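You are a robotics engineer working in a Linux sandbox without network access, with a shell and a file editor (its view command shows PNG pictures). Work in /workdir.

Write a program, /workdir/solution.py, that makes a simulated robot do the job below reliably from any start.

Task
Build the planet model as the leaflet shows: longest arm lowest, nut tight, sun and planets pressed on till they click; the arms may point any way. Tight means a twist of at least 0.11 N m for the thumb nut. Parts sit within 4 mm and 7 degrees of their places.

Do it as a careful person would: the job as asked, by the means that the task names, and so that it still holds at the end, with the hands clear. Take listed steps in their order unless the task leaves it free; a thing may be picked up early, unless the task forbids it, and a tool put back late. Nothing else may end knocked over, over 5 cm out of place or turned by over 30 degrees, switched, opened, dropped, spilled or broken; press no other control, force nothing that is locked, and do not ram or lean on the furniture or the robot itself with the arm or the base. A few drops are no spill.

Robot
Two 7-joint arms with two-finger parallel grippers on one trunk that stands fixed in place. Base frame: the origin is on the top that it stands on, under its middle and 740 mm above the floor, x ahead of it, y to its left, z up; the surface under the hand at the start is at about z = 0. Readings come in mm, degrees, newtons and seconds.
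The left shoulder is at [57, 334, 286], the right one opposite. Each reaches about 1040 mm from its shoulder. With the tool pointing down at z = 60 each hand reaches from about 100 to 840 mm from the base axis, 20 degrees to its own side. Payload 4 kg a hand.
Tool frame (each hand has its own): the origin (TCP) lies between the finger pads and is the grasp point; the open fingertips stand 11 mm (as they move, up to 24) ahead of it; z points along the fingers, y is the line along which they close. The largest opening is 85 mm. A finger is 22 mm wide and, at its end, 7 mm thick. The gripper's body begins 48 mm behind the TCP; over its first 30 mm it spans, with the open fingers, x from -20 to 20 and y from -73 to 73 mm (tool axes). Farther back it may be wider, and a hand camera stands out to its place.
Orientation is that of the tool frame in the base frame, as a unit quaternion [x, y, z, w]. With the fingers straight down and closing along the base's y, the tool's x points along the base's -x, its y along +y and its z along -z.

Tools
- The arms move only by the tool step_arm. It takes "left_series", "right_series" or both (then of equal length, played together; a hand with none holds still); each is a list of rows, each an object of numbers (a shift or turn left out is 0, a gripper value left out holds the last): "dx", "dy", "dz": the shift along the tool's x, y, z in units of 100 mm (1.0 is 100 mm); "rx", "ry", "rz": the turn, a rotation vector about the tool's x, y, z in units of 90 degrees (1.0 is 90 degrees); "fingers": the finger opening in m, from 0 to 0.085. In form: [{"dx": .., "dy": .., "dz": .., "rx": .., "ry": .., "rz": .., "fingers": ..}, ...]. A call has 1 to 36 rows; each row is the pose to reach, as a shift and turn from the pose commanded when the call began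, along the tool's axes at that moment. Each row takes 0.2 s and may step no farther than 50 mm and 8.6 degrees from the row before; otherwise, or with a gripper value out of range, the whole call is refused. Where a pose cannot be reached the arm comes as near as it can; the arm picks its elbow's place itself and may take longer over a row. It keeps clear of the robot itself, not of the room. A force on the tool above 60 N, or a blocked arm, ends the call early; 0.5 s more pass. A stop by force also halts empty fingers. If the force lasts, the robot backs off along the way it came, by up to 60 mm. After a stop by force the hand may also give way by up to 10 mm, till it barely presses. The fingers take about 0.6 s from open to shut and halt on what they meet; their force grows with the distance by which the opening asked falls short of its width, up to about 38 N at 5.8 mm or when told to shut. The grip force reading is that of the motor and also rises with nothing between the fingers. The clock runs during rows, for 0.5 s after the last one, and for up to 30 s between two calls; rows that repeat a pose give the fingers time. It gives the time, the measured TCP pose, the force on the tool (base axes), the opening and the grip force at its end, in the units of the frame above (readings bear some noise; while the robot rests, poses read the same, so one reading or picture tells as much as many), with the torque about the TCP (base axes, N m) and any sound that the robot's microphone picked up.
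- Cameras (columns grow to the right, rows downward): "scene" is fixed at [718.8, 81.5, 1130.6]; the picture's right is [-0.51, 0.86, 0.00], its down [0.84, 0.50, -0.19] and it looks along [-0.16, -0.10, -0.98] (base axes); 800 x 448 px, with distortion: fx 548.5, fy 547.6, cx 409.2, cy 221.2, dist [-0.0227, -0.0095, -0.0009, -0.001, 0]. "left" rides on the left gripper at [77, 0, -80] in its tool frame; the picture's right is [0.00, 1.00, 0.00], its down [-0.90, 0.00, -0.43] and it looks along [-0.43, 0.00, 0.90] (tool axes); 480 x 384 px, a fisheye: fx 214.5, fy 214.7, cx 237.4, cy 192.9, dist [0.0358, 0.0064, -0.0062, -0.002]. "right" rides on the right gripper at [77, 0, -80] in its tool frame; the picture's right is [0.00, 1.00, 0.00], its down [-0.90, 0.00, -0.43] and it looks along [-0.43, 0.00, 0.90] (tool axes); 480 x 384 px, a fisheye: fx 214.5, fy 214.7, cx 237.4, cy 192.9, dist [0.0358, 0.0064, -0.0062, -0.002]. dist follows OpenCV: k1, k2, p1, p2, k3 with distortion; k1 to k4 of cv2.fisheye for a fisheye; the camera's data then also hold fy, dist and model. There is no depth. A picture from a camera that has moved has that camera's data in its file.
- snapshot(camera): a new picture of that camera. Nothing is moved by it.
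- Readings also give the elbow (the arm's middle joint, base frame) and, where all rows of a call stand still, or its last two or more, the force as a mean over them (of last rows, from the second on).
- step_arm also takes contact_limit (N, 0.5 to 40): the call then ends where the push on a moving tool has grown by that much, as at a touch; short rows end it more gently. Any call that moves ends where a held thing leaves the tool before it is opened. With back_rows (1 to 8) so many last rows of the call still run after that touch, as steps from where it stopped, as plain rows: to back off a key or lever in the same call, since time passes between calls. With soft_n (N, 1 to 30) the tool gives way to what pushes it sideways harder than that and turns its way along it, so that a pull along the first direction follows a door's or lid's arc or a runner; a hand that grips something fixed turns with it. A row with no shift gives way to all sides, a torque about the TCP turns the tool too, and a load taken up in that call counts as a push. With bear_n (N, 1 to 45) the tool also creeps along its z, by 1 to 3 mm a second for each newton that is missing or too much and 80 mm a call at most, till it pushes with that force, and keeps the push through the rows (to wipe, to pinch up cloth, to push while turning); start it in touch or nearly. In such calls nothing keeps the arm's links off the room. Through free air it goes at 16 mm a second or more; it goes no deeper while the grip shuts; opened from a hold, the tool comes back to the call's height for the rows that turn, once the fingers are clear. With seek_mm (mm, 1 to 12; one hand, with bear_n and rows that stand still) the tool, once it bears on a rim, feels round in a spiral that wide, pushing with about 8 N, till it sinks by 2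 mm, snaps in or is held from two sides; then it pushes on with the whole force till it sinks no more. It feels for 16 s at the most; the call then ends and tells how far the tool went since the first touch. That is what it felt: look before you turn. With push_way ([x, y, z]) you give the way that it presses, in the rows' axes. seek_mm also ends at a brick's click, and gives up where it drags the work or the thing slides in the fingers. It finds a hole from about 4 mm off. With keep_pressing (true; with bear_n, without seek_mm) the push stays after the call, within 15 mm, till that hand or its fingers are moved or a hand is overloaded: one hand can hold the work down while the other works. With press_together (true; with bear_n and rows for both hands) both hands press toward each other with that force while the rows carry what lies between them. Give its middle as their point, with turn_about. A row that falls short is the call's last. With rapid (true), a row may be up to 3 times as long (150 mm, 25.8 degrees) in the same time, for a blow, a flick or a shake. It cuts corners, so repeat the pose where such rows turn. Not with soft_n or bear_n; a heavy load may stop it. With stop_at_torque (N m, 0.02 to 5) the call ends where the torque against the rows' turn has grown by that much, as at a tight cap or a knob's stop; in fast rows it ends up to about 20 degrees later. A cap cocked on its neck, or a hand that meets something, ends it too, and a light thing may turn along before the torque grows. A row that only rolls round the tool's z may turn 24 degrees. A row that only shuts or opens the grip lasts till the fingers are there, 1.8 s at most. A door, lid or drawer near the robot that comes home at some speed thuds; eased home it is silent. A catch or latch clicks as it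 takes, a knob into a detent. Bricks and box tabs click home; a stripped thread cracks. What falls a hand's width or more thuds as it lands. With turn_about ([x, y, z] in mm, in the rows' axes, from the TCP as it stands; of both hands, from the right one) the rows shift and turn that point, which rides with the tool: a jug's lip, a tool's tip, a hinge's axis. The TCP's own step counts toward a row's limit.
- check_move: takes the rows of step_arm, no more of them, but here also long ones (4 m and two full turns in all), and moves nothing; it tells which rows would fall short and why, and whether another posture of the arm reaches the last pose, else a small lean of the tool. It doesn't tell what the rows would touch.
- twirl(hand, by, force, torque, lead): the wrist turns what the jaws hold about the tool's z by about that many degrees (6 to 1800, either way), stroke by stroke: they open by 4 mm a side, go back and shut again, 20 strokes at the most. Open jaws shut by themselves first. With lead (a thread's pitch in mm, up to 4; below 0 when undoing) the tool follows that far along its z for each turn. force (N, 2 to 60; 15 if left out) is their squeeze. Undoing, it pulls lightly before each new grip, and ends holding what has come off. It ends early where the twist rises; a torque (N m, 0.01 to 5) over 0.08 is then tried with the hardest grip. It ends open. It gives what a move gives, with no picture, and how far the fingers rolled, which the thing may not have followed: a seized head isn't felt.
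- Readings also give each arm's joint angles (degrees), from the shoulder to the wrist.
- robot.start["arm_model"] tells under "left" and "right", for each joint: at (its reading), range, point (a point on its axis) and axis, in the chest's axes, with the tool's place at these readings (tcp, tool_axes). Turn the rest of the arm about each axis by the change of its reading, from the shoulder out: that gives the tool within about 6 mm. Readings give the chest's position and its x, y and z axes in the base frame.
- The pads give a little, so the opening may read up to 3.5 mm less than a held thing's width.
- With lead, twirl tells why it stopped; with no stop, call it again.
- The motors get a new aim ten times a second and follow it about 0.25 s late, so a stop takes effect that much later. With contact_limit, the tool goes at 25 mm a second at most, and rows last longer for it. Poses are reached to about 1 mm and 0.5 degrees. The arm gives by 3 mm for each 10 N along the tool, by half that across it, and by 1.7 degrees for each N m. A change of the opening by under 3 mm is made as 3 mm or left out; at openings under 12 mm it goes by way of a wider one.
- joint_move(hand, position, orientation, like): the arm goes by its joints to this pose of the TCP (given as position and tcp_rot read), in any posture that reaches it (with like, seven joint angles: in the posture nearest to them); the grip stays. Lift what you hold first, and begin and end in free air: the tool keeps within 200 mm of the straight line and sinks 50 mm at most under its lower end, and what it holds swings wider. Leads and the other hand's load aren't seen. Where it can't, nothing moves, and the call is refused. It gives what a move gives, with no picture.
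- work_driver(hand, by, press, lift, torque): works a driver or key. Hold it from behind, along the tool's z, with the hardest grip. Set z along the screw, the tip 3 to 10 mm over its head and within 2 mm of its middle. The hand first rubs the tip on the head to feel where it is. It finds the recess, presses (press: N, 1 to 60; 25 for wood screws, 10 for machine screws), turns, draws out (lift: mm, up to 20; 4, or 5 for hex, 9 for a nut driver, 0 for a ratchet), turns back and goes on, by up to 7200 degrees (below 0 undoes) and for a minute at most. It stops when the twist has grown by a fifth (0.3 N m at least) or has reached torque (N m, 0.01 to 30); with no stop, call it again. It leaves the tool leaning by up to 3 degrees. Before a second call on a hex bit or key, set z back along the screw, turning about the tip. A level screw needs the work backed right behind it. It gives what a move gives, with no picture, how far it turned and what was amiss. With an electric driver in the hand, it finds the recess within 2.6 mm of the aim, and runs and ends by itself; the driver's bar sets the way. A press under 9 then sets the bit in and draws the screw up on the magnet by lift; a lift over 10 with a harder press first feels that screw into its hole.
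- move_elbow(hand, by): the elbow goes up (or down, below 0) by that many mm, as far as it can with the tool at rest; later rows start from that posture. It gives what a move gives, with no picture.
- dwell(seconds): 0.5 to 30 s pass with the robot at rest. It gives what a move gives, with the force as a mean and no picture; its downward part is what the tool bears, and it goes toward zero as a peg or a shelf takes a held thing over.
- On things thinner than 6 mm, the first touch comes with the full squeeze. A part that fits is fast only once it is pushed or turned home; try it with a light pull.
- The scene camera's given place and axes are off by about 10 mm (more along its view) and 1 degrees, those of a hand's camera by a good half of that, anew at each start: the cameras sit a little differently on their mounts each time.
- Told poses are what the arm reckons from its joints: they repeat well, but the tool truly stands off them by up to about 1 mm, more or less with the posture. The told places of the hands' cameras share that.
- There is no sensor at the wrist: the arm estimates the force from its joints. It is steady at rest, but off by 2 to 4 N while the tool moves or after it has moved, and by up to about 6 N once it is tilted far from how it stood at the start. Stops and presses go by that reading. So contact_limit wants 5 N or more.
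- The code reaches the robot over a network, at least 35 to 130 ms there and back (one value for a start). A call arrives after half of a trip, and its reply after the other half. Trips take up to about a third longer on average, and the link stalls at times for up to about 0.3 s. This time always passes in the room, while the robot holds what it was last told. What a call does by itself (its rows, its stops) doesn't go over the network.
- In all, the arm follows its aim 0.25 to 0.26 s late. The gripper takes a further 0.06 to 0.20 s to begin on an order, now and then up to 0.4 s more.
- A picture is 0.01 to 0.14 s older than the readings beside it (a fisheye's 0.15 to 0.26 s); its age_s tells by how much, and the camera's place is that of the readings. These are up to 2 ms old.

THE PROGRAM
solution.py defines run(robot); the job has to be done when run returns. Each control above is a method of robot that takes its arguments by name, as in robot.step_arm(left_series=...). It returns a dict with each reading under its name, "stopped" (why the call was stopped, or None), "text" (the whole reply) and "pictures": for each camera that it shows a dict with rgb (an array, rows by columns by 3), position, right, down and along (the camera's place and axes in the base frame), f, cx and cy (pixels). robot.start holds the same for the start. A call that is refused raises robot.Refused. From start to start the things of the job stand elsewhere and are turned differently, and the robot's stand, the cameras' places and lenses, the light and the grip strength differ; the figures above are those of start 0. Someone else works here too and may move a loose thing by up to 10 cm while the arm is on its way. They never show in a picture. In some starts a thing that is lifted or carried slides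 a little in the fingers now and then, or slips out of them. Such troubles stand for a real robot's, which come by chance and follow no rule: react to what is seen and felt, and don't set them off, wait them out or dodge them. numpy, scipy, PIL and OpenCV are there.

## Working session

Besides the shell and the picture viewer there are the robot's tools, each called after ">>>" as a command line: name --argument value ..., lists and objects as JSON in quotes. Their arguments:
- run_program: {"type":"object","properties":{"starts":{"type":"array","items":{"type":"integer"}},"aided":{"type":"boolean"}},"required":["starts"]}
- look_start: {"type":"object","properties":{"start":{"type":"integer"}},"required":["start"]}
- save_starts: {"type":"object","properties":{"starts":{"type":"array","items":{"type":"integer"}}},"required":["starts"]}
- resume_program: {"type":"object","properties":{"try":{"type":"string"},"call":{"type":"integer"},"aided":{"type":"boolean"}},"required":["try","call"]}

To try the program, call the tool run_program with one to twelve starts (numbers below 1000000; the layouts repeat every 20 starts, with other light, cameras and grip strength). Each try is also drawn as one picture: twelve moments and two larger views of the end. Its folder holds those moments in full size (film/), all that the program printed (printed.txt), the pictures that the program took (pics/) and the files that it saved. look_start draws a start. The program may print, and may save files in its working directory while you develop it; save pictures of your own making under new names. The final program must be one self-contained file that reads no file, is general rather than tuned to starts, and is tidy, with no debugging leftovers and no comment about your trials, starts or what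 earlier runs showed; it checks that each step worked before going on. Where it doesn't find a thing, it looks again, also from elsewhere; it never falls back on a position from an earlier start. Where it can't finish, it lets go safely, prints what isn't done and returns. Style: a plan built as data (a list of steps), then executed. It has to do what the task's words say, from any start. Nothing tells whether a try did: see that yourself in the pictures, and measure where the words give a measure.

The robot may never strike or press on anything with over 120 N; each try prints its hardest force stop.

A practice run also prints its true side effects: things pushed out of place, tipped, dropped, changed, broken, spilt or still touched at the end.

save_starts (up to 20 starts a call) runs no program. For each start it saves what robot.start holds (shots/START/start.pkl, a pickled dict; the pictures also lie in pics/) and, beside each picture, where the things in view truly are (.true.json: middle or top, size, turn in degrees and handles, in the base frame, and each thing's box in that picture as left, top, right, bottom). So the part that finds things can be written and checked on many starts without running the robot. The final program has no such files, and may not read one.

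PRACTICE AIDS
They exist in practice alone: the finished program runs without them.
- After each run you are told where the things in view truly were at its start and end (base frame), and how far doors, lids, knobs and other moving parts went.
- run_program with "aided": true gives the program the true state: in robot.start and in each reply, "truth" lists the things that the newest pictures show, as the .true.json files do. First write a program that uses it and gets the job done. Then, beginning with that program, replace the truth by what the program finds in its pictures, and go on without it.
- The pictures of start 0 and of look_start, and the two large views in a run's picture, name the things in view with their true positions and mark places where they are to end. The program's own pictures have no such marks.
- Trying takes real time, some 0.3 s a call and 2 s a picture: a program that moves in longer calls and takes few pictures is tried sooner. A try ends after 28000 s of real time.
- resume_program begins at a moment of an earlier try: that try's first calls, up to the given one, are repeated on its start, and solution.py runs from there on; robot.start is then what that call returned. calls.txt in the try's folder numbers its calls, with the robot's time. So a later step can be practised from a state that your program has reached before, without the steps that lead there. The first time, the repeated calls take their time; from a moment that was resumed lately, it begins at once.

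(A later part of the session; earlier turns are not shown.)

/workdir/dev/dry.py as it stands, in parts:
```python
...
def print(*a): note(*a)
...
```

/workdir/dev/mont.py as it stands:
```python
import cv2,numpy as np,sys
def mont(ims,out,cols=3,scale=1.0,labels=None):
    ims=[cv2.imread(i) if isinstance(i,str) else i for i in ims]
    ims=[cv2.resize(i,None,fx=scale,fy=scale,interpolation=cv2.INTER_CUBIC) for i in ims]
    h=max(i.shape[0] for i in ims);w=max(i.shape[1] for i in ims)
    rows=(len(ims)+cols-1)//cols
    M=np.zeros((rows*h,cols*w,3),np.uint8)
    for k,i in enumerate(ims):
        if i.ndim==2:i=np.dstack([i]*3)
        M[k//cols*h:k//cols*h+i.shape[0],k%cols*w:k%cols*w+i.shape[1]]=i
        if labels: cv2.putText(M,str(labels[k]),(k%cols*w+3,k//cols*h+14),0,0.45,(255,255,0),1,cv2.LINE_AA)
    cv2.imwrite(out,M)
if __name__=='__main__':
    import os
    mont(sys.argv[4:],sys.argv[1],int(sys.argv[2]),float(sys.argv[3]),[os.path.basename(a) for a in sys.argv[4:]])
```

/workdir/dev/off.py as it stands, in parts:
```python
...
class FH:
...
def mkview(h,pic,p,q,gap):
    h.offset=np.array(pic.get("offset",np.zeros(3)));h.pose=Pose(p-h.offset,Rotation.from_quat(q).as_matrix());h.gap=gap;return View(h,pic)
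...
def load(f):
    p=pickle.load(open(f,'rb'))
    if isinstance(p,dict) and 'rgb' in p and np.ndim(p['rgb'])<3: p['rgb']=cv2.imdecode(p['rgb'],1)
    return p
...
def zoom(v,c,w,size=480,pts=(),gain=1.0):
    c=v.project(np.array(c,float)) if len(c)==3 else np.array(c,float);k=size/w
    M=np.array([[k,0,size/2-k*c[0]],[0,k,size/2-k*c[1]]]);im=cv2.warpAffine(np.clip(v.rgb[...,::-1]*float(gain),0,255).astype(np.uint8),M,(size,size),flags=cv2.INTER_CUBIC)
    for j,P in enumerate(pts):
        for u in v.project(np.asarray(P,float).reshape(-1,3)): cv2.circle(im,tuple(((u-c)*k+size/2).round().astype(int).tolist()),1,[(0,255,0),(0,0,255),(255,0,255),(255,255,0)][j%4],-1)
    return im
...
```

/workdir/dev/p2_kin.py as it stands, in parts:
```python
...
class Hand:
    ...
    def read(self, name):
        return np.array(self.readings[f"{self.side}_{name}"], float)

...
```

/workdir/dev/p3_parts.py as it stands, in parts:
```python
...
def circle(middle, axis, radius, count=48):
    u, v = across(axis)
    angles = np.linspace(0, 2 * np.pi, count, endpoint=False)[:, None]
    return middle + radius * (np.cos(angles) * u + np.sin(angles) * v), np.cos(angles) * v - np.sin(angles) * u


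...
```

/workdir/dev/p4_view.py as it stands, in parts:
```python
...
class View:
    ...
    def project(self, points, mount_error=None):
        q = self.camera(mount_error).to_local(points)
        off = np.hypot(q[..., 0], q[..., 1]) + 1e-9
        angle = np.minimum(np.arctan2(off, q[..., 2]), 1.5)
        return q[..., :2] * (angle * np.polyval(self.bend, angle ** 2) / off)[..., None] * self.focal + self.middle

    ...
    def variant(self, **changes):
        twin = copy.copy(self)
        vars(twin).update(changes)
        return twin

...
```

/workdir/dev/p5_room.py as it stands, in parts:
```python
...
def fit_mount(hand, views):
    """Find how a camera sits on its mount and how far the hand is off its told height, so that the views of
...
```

```bash
cd /workdir/dev; cat > /tmp/cal.py <<'EOF'
exec(open('/workdir/dev/off.py').read())
def calviews(d):
    out={}
    fs=sorted(glob.glob(f'/workdir/runs/{d}/v0[0-3]*.pkl'))
    for side in('left','right'):
        h=FH(side);vs=[]
        for f in fs[4:]:
            p=load(f)
            if p['side']==side and not np.any(p['mount']): h.mat_tone=p['mat'];vs.append(mkview(h,p,p['tcp'],p['quat'],p['gap']))
        out[side]=(h,vs)
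    return out
if __name__=='__main__':
    h,vs=calviews(sys.argv[1])[sys.argv[2]];print(len(vs))
    _ls=least_squares;_fp=find_pad;marks=[]
    def least_squares(f,x,**k):
        r=_ls(f,x,**k);print(r.x.round(2),'res',r.fun.round(1));return r
    def find_pad(views,side):
        r=_fp(views,side);print('pad',side,r[1].round(1),'expected',views[0].project(r[0]).round(1));marks.append((r[1],views[0].project(r[0])));return r
    fit_mount(h,vs)
    m=vs[0].variant(rgb=np.min([v.rgb for v in vs],0));ims=[]
    for px,ex in marks[:2]:
        im=zoom(m,px,70,560,gain=3);cv2.circle(im,(280,280),3,(0,0,255),-1);cv2.circle(im,tuple(((ex-px)*8+280).round().astype(int).tolist()),3,(0,255,0),-1);ims.append(im)
    mont(ims+[np.clip(m.rgb[...,::-1]*3.,0,255).astype(np.uint8)],'/tmp/m.png',3)
EOF
python3 /tmp/cal.py 043_start142 left
```

```text
7
[ -7.24  -1.44 -15.42   0.56  -0.99  -0.23 480.47 -20.84  -1.22] res [ -0.1  -1.8  -8.8  -3.5 -17.3   0.3  15.6   3.1  -0.    1.1   4.4   1.5  -0.5   0.2  -9.3  -0.6  -0.4  13.5  -1.4  -0.3  -1.7   0.9  -1.7  -0.4  -0.8]
pad 1 [357.3 272.4] expected [359.8 282.1]
pad -1 [160.7 276.2] expected [148.4 283.8]
[-11.06  -0.86 -22.66   0.11  -0.38   0.06 480.48 -20.64   5.33] res [ -0.   -0.1  -7.9  -1.  -17.1  -0.2  18.2   3.3   2.6  -3.1  10.4   2.   -1.    0.3  -8.2   2.3  -5.   14.1   0.1  -0.3  -1.    0.6  -2.2  -0.2  -2.5   0.2  -0.6   0.1   3.6]
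pad 1 [357.4 272.5] expected [357.3 272.3]
pad -1 [160.9 276.2] expected [160.4 276.3]
[-11.23  -0.91 -22.68   0.1   -0.35   0.03 480.48 -20.63   5.32] res [ -0.1  -0.1  -7.8  -1.  -17.   -0.2  18.4   3.2   2.6  -3.   10.4   2.   -1.    0.3  -8.2   2.5  -5.1  14.2   0.1  -0.4  -1.1   0.7  -2.2  -0.2  -2.5   0.2  -0.6   0.1   3.5]
```

```bash
cd /workdir/dev; cat p5_room.py
```

```text
# ---------------------------------------------------------------- the room: table, board, leaflet

WOOD, WOOD_SPREAD = (0.1, 0.25, -0.31), (0.35, 0.06, 0.08)
BOARD_TOP, BOARD_RIM = 8.0, 7.0
LEAFLET_WIDTH, LEAFLET_LENGTH, LEAFLET_LEAN = 430.0, 305.0, 30.0
DIAL_RADIUS, DIAL_TOP, DIAL_RINGS = 85.0, 25.8, (57.4, 78.2)
FIRST_SEAT, POST_TOP, PIN_TOP = 28.0, 140.0, 116.0


def find_dial(views):
    """The middle of the dial, which is darker and bluer than the mat and has a brass boss; or None."""
    best, middle = 0.45, None
    for view in views:
        grid = plan_grid(Pose(at_height(view.eye, 0)), (-650, -650), (650, 650), 4, DIAL_TOP)
        tones = view.tones(grid)
        seen = (~np.isnan(tones)).astype(np.float32)
        boss, face, mat = (ring_mean(np.nan_to_num(tones), *ring) / np.maximum(ring_mean(seen, *ring), 0.3)
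                           for ring in ((0, 6), (8, 20), (24, 29)))
        score = np.clip([(face - mat)[..., 2] / 0.25, (mat - face)[..., 0] / 0.25, (mat - boss)[..., 2] / 0.75], 0, 1.2)
        score = score.prod(0) ** (1 / 2) * unit(view.eye - grid)[..., 2] ** 0.5 * ring_mean(seen, 0, 20)[..., 0]
        if score.max() > best:
            best, middle = score.max(), grid.reshape(-1, 3)[score.argmax()]
    return middle if middle is None else at_height(middle, 0)


def balance_colours(hand, views, dial):
    """Take the mat round the dial as the measure for a camera's brightness and colour cast."""
    ring = joined(*(circle(dial + UP * BOARD_TOP, UP, radius, 90) for radius in (105, 115, 125)))[0]
    tones = np.concatenate([view.tones(ring) for view in views])
    if np.isfinite(tones[:, 0]).sum() > 60:
        hand.mat_tone = hand.mat_tone + np.nanmedian(tones, 0)


def dial_rings(middle):
    return joined(*(circle(middle + UP * DIAL_TOP, UP, radius, 72) for radius in DIAL_RINGS))


def fit_dial(views, middle, rise=0.01):
    """The dial's middle from its two gold rings, and how well they fit."""
    views = [view.variant(thin_lines=True) for view in views]
    return fit_outline(views, lambda p, view: dial_rings(p), middle, (20, 20, rise), (5, 4, 3, 2))


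def find_pad(views, side):
    """Where the root of the light strip on a pad's side is, and the pixel at which it is seen."""
    view = views[0]
    root = Pose(view.tool.to_world([11, side * (view.gap / 2 + 3.9), tip_reach(view.gap) - 38.0]), view.tool.R)
    grid = plan_grid(root @ Pose((0, 0, 0), [[0, 0, 1], [1, 0, 0], [0, 1, 0]]), (-14, -12), (14, 32), 0.1, 0)
    light = sample(np.min([view.rgb for view in views], 0).mean(-1, dtype=np.float32), view.project(grid))
    across_strip, along_strip = np.gradient(cv2.GaussianBlur(light, (0, 0), 3))
    long_edges = cv2.blur(across_strip, (180, 1), anchor=(0, 0))
    both_edges = np.roll(long_edges, 26, 0).clip(0) * np.roll(-long_edges, -26, 0).clip(0)
    score = both_edges * cv2.blur(along_strip, (1, 36)).clip(0)
    score[:40] = score[-40:] = score[:, 240:] = 0
    return root.p, view.project(grid.reshape(-1, 3)[score.argmax()])


def fit_mount(hand, views):
    """Find how a camera sits on its mount and how far the hand is off its told height, so that the views of
    the dial and of the pads all agree. Returns the dial's middle."""
    sightings = []
    for view in views:
        rough = find_dial([view])
        if rough is not None:
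            middle, quality = fit_dial([view], rough, rise=20)
            if quality > 0.5:
                sightings.append((view, view.camera().to_local(middle + UP * DIAL_TOP)))
    if len(sightings) < 3:
        raise Trouble(f"the {hand.side} camera does not see the dial well enough")

    def disagreement(numbers, pads):
        mount, middle = numbers[:6], numbers[6:]
        dial = [view.camera(mount).to_world(local) - middle - UP * DIAL_TOP for view, local in sightings]
        pixels = [views[0].project(root, mount) - pixel for root, pixel in pads]
        return np.r_[np.ravel(np.divide(dial, (0.35, 0.35, 0.8))), np.ravel(pixels) / 0.25,
                     mount / (5, 5, 9, 0.6, 0.6, 0.6), middle[2] / 1.5]

    numbers = np.zeros(9)
    for sides in ((), (1, -1), (1, -1)):
        pads_seen = [find_pad(views, side) for side in sides]
        numbers = least_squares(disagreement, numbers, loss="soft_l1", f_scale=2, args=(pads_seen,)).x
        hand.mount_error = numbers[:6]
    hand.offset, hand.aim = hand.offset - UP * numbers[8], hand.aim.shifted(-UP * numbers[8])
    return at_height(numbers[6:], 0)


class Room:
    """The fixed things. The bench frame lies under the board's middle, x away from the robot, y along the board."""

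    def __init__(self, views, dial, columns):
        self.columns = np.array(columns)
        self.find_board(views, dial)
        grid = plan_grid(self.bench, (-600, -900), (400, 900), 2.5, 0.0)
        self.find_table(self.bench.to_local(grid), likeness(plan_picture(views, grid), WOOD, WOOD_SPREAD))
        self.find_leaflet(views)

    def find_board(self, views, dial):
        """The rectangle round the stretch of mat that touches the dial."""
        grid = plan_grid(Pose(dial), (-650, -650), (650, 650), 2.5, BOARD_TOP)
        like_mat = likeness(plan_picture(views, grid), (0, 0, 0), (0.3, 0.06, 0.06))
        mat = (cv2.blur(like_mat, (3, 3)) > 0.5).astype(np.uint8)
        _, labels = cv2.connectedComponents(cv2.morphologyEx(mat, cv2.MORPH_OPEN, np.ones((5, 5), np.uint8)))
        near = np.linalg.norm(grid - dial, axis=-1) < DIAL_RADIUS + 45
        touching = np.bincount(labels[near & (labels > 0)])
        if not touching.any():
            raise Trouble("the board is not to be seen")
        points = grid[np.isin(labels, np.flatnonzero(touching > 0.1 * touching.max()))][:, :2]
        middle, size, angle = cv2.minAreaRect(points.astype(np.float32))
        front = heading(angle + (90 if size[0] > size[1] else 0))
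        self.bench = Pose(at_height(middle, 0), turn(UP * bearing(front * np.sign(front[:2] @ middle))))
        self.board = np.array([min(size) / 2 + BOARD_RIM + 1, max(size) / 2 + BOARD_RIM + 1, BOARD_TOP])

    def find_table(self, grid, wood):
        """How far the wooden top was seen to go; walls may stand beyond its ends."""
        wooden = cv2.morphologyEx((wood > 0.5).astype(np.uint8), cv2.MORPH_OPEN, np.ones((9, 9), np.uint8))
        _, labels = cv2.connectedComponents(wooden)
        beside = (np.abs(grid[..., :2]) < self.board[:2] + 30).all(-1) & (labels > 0)
        points = grid[np.isin(labels, labels[beside])][:, :2]
        self.table = np.array([np.minimum(points.min(0, initial=0), -self.board[:2]),
                               np.maximum(points.max(0, initial=0), self.board[:2])])
        columns = self.bench.to_local(self.columns)[:, 1]
        self.walls = min(self.table[0, 1], columns.min() - 200), max(self.table[1, 1], columns.max() + 100)

    def find_leaflet(self, views):
        """The leaflet's lower edge: a straight stretch of paper of its width, with wood before and beside it."""
        best, width = -np.inf, int(LEAFLET_WIDTH / 2.5)
        for angle in np.arange(-12, 12.1, 1.5):
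            frame = self.bench @ Pose((-self.board[0], 0, 0), turn(UP * angle))
            grid = plan_grid(frame, (-220, -520), (30, 520), 2.5, 0.0)
            tones = plan_picture(views, grid)
            paper = likeness(tones, (0.1, 0.06, -0.05), (0.6, 0.08, 0.09)) - likeness(tones, WOOD, WOOD_SPREAD)
            inside, longer = cv2.blur(paper, (width, 5)), cv2.blur(paper, (width + 40, 5))
            beside = (longer * (width + 40) - inside * width) / 40
            score = (inside - 0.4 * beside)[:-5] - inside[5:]
            if score.max() > best:
                row, column = np.unravel_index(score.argmax(), score.shape)
                best, self.leaflet = score.max(), Pose(grid[row + 3, column], frame.R @ turn([0, -LEAFLET_LEAN, 0]))

    def leaflet_filling(self):
        spots = itertools.product(np.arange(-LEAFLET_WIDTH / 2 + 6, LEAFLET_WIDTH / 2, 11),
                                  np.arange(6, LEAFLET_LENGTH, 11))
        points = self.leaflet.to_world([(0, y, z) for y, z in spots])
        return np.column_stack([points, np.full(len(points), 8.0)])

    def floor_height(self, points, margin=0.0):
        return BOARD_TOP * (np.abs(self.bench.to_local(points)[..., :2]) < self.board[:2] + margin).all(-1)

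    def floor_distance(self, points):
        return np.minimum(points[..., 2], box_distance(self.bench.to_local(points), -self.board, self.board))

    def wall_distance(self, points):
        """The distance to the leaflet, the walls and the robot's own columns."""
        along = self.bench.to_local(points)[..., 1]
        sheet = box_distance(self.leaflet.to_local(points), np.array([-250, -LEAFLET_WIDTH / 2, -40]),
                             np.array([0, LEAFLET_WIDTH / 2, LEAFLET_LENGTH]))
        column = np.linalg.norm(points[..., None, :2] - self.columns[:, :2], axis=-1).min(-1) - 62
        return np.minimum.reduce([sheet, along - self.walls[0], self.walls[1] - along,
                                  np.maximum(column, points[..., 2] - 350)])
```

```bash
cd /workdir/dev; cat p7_shop.py; cat /tmp/cal.py; cat /tmp/offs.py
```

```text
# ---------------------------------------------------------------- moving about without touching anything

CARRY_HEIGHT = 200.0


def viewing_pose(target, distance, axes, back=10.0, aside=0.0):
    """The tool's pose that shows a point at this distance from the camera, back degrees towards the fingers."""
    angle = math.radians(back)
    ahead = np.array([77 - distance * math.sin(angle), aside, distance * math.cos(angle) - 80])
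    return Pose(target - axes @ ahead, axes)


class Workshop:
    """The two hands and all that is known about the things around them."""

    def __init__(self, robot):
        readings = {name: value for name, value in robot.start.items() if name.startswith(("left_", "right_"))}
        self.robot, self.hands = robot, [Hand(robot, side, readings) for side in ("left", "right")]
        self.room = self.post = None
        self.parts, self.pegs, self.parked = model_parts(), np.zeros((0, 4)), {}

    def other(self, hand):
        return self.hands[hand is self.hands[0]]

    def nearer_hands(self, point):
        return sorted(self.hands, key=lambda hand: -point[1] * hand.links.column[1])

    def held_by(self, hand):
        return [part for part in self.parts.values() if part.holder is hand]

    def obstacles(self, without=()):
        """Balls (x, y, z, radius) that fill the post, the pegs and all parts that are not held."""
        post = [[*at_height(self.post, z), 4.5] for z in np.arange(POST_TOP - 4, FIRST_SEAT, -5)]
        parts = [part.filling() for part in self.parts.values()
                 if part.pose and not part.holder and part not in without]
        return np.concatenate([post, self.pegs] + parts)

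    def ground_distance(self, points):
        from_post = np.linalg.norm(points[..., :2] - self.post[:2], axis=-1)
        dial = np.maximum(from_post - DIAL_RADIUS - 1, points[..., 2] - np.where(from_post < 28, FIRST_SEAT, DIAL_TOP))
        return np.minimum(self.room.floor_distance(points), dial)

    def gripper_room(self, pose, gap, obstacles):
        """The room that the gripper has at a pose beyond what it needs; the pads need least."""
        boxes = gripper_boxes(gap)
        needed = np.array([1.0] * 4 + [4.0] * 4 + [4.5] * 7)
        corners = pose.to_world(box_points(boxes))
        room = min((self.ground_distance(corners).min(1) - needed + 0.4).min(),
                   (self.room.wall_distance(corners).min(1) - needed - 8).min())
        near = obstacles[np.linalg.norm(obstacles[:, :3] - pose.p + 150 * pose.R[:, 2], axis=1) < 250]
        if len(near):
            gaps = box_distance(pose.to_local(near[:, :3])[:, None], boxes[:, :3], boxes[:, 3:]) - near[:, 3:]
            room = min(room, (gaps - needed).min())
        return room

    def arm_room(self, hand, pose, mind_other=True):
        """The degrees or millimetres that the arm has to spare at a pose; below zero it cannot be there."""
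        q = hand.links.solve(pose)
        if q is None:
            return -99.0
        links = hand.links.middle_line(q)
        room = min(hand.links.slack(q) - 3, self.room.wall_distance(links[:-5]).min() - 75, links[:-5, 2].min() - 90)
        if mind_other and self.other(hand) in self.parked:
            room = min(room, np.linalg.norm(links[:, None] - self.parked[self.other(hand)][1], axis=-1).min() - 140)
        return room

    def load_room(self, balls, obstacles):
        """The room that a part with this filling would have."""
        between = np.linalg.norm(balls[:, None, :3] - obstacles[:, :3], axis=-1) - obstacles[:, 3]
        nearest = [between.min(1), self.ground_distance(balls[:, :3]), self.room.wall_distance(balls[:, :3]) - 8]
        return (np.minimum.reduce(nearest) - balls[:, 3]).min()

    def room_at(self, hand, pose, obstacles, gap=None):
        loads = [self.load_room(part.filling(pose @ part.grip), obstacles) for part in self.held_by(hand)]
        return min([self.gripper_room(pose, hand.gap if gap is None else gap, obstacles)] + loads)

    def can_stay(self, hand, pose, gap=None, room=8):
        return self.arm_room(hand, pose) > 2 and self.room_at(hand, pose, self.obstacles(), gap) > room

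    def is_free(self, hand, way, gap, mind_other=True):
        """Close to things, the hand may only go straight up and down or along its fingers."""
        obstacles, start = self.obstacles(), hand.pose
        least = min(-3, self.arm_room(hand, start, mind_other) - 3)
        for goal in way:
            shift, poses = goal.p - start.p, hand.between(start, goal, 12)
            straight = min(norm(shift[:2]), norm((shift @ goal.R)[:2])) < 4 and turned(goal.R, start.R) < 6
            ends = min(self.room_at(hand, end, obstacles, gap) for end in (start, goal))
            needed = np.clip(ends - 1.5, -np.inf if straight else 5, 12)
            if (any(self.arm_room(hand, pose, mind_other) < least for pose in poses[::-3])
                    or any(self.room_at(hand, pose, obstacles, gap) < needed for pose in poses)):
                return False
            start = goal
        return True

    def ways(self, hand, goal):
        """Lists of poses that lead to a goal: straight, by way of more and more height, and by way of the post."""
        yield [goal]
        start, heights = hand.pose, (130, CARRY_HEIGHT, 260, 330, 420)
        for detour, height, back_first, back_last in itertools.product((False, True), heights, (0, 60), (0, 60, 100)):
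            first, last = backed(start, back_first), backed(goal, back_last)
            up, down = (Pose(at_height(end.p, max(end.p[2], height)), end.R) for end in (first, last))
            over_post = Pose(at_height(self.post, height), tool_axes(self.outward(hand, self.post)))
            way = [first, up] + [over_post] * detour + [down] * (back_last < 100) + [last]
            yield [pose for pose, before in zip(way, [start] + way)
                   if all(norm(pose.p - twin.p) + turned(pose.R, twin.R) > 1 for twin in (before, goal))] + [goal]

    def way_to(self, hand, goal, gap=None, mind_other=True):
        widest = max(hand.gap, gap or 0)
        return next((way for way in self.ways(hand, goal) if self.is_free(hand, way, widest, mind_other)), None)

    def elbow_leeway(self, hand, way):
        """How far the elbow may swing out on a way without coming near a wall or straightening the wrist."""
        postures = [q for q in map(hand.links.solve, [hand.pose] + hand.path(way)) if q is not None]
        from_walls = [self.room.wall_distance(hand.links.forward(q)[1][3]) - 85 for q in postures]
        from_flipping = [5 * (q[5] - 10) for q in postures if q[5] * math.cos(math.radians(q[4])) < 12]
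        return min(from_walls + from_flipping + [160.0])

    def travel(self, hand, goal, gap=None, mind_other=True):
        if mind_other:
            self.park(self.other(hand))
        way = self.way_to(hand, goal, gap, mind_other)
        if not way:
            raise Trouble(f"the {hand.side} hand has no free way to {goal.p.round()}")
        hand.move(*way, gap=gap, leeway=self.elbow_leeway(hand, way))
        if mind_other and goal.p[2] > CARRY_HEIGHT + 80:
            hand.straighten()

    def park_at(self, hand, pose):
        """Set where a hand waits while the other one works."""
        self.parked[hand] = pose, hand.links.middle_line(hand.links.solve(pose))

    @contextlib.contextmanager
    def parked_at(self, hand, pose):
        usual = self.parked[hand]
        self.park_at(hand, pose)
        try:
            yield
        finally:
            self.parked[hand] = usual

    def park(self, hand):
        pose = self.parked[hand][0]
        if norm(pose.p - hand.pose.p) > 10:
            self.travel(hand, pose, mind_other=False)

    def outward(self, hand, point):
        """The yaw at which the camera faces away from the shoulder and the last joint is at its middle."""
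        return bearing(point - hand.links.column)

    def look_at(self, point, distance, hands=None, yaw=None, aside=0.0):
        """A list with a view of a point from above, by the first hand and pose that can give it; or an empty one."""
        swings = (0, 45, -45, 90, -90, 140, -140)
        for pitch, farther, swing in itertools.product((0, 20, 40, -20), (0, 40, 100), swings):
            for hand in hands or self.nearer_hands(point):
                axes = tool_axes((self.outward(hand, point) if yaw is None else yaw) + swing, pitch)
                pose = viewing_pose(point, distance + farther, axes, aside=aside)
                gap = None if self.held_by(hand) else 85
                if self.can_stay(hand, pose, gap) and self.way_to(hand, pose, gap):
                    self.travel(hand, pose, gap)
                    return [hand.look()]
        return []

    def choose_parking(self):
        for hand in self.hands:
            angles = np.sign(hand.links.column[1]) * np.array([30, 15, 0])
            poses = (Pose(hand.links.column + 320 * heading(angle) + UP * 440, tool_axes(angle)) for angle in angles)
            self.park_at(hand, next((pose for pose in poses if self.can_stay(hand, pose, 85)), hand.pose))

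    def find_room(self):
        """Find the model's base, the board and the leaflet, and turn both cameras outward."""
        views = [View(hand, self.robot.start["pictures"][hand.side]) for hand in self.hands]
        for hand in self.hands:
            hand.swing_to(Pose(at_height(hand.pose.p, 350), tool_axes(self.outward(hand, hand.pose.p))))
            views.append(hand.look())
        self.post = find_dial(views)
        if self.post is None:
            raise Trouble("the model's base is not to be seen")
        for hand in self.hands:
            balance_colours(hand, [view for view in views if view.hand is hand], self.post)
        self.room = Room(views, self.post, [hand.links.column for hand in self.hands] + [np.zeros(3)])
        self.choose_parking()
        return views

    def calibrate(self, hand):
        """Look at the dial from several sides to learn how this hand's camera truly sits."""
        views, dial = [], self.post + UP * DIAL_TOP
        for yaw, pitch, distance, back, aside in ((70, 0, 260, 10, 0), (0, 0, 260, 15, -110), (0, 0, 200, 0, 0),
                                                  (0, 0, 260, 15, 110), (0, 25, 260, 15, 0), (-70, 0, 340, 10, 0),
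                                                  (-70, 0, 210, 5, 0)):
            pose = viewing_pose(dial, distance, tool_axes(self.outward(hand, dial) + yaw, pitch), back, aside)
            if self.can_stay(hand, pose) and self.way_to(hand, pose):
                self.travel(hand, pose)
                views.append(hand.look())
        self.post = fit_mount(hand, views)
        balance_colours(hand, views, self.post)
        return views

    def survey(self, hand, distance=290.0, rows=5):
        """Views of the board and the table round it, on this hand's side."""
        depth, length, _ = self.room.board
        spots = [(x, y) for number, y in enumerate(np.linspace(-length - 70, length + 30, rows))
                 for x in (-depth - 30, depth - 60)[::1 if number % 2 else -1]]
        points = [self.room.bench.to_world([x, y, 0]) for x, y in spots]
        points = [point for point in points if self.nearer_hands(point)[0] is hand]
        return [view for point in points[::1 if hand.side == "left" else -1] for view in self.look_at(point, distance)]
exec(open('/workdir/dev/off.py').read())
def calviews(d):
    out={}
    fs=sorted(glob.glob(f'/workdir/runs/{d}/v0[0-3]*.pkl'))
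    for side in('left','right'):
        h=FH(side);vs=[]
        for f in fs[4:]:
            p=load(f)
            if p['side']==side and not np.any(p['mount']): h.mat_tone=p['mat'];vs.append(mkview(h,p,p['tcp'],p['quat'],p['gap']))
        out[side]=(h,vs)
    return out
if __name__=='__main__':
    h,vs=calviews(sys.argv[1])[sys.argv[2]];print(len(vs))
    _ls=least_squares;_fp=find_pad;marks=[]
    def least_squares(f,x,**k):
        r=_ls(f,x,**k);print(r.x.round(2),'res',r.fun.round(1));return r
    def find_pad(views,side):
        r=_fp(views,side);print('pad',side,r[1].round(1),'expected',views[0].project(r[0]).round(1));marks.append((r[1],views[0].project(r[0])));return r
    fit_mount(h,vs)
    m=vs[0].variant(rgb=np.min([v.rgb for v in vs],0));ims=[]
    for px,ex in marks[:2]:
        im=zoom(m,px,70,560,gain=3);cv2.circle(im,(280,280),3,(0,0,255),-1);cv2.circle(im,tuple(((ex-px)*8+280).round().astype(int).tolist()),3,(0,255,0),-1);ims.append(im)
    mont(ims+[np.clip(m.rgb[...,::-1]*3.,0,255).astype(np.uint8)],'/tmp/m.png',3)
exec(open('/workdir/dev/off.py').read())
for d in sorted(glob.glob('/workdir/runs/0[34][379]_start*')):
    if not os.path.exists(d+'/state0.pkl'): continue
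    b=state(os.path.basename(d),0)
    print(os.path.basename(d),*[f"{h.side[0]} off{h.offset.round(1)} m{h.mount_error.round(1)}" for h in b.hands])
```

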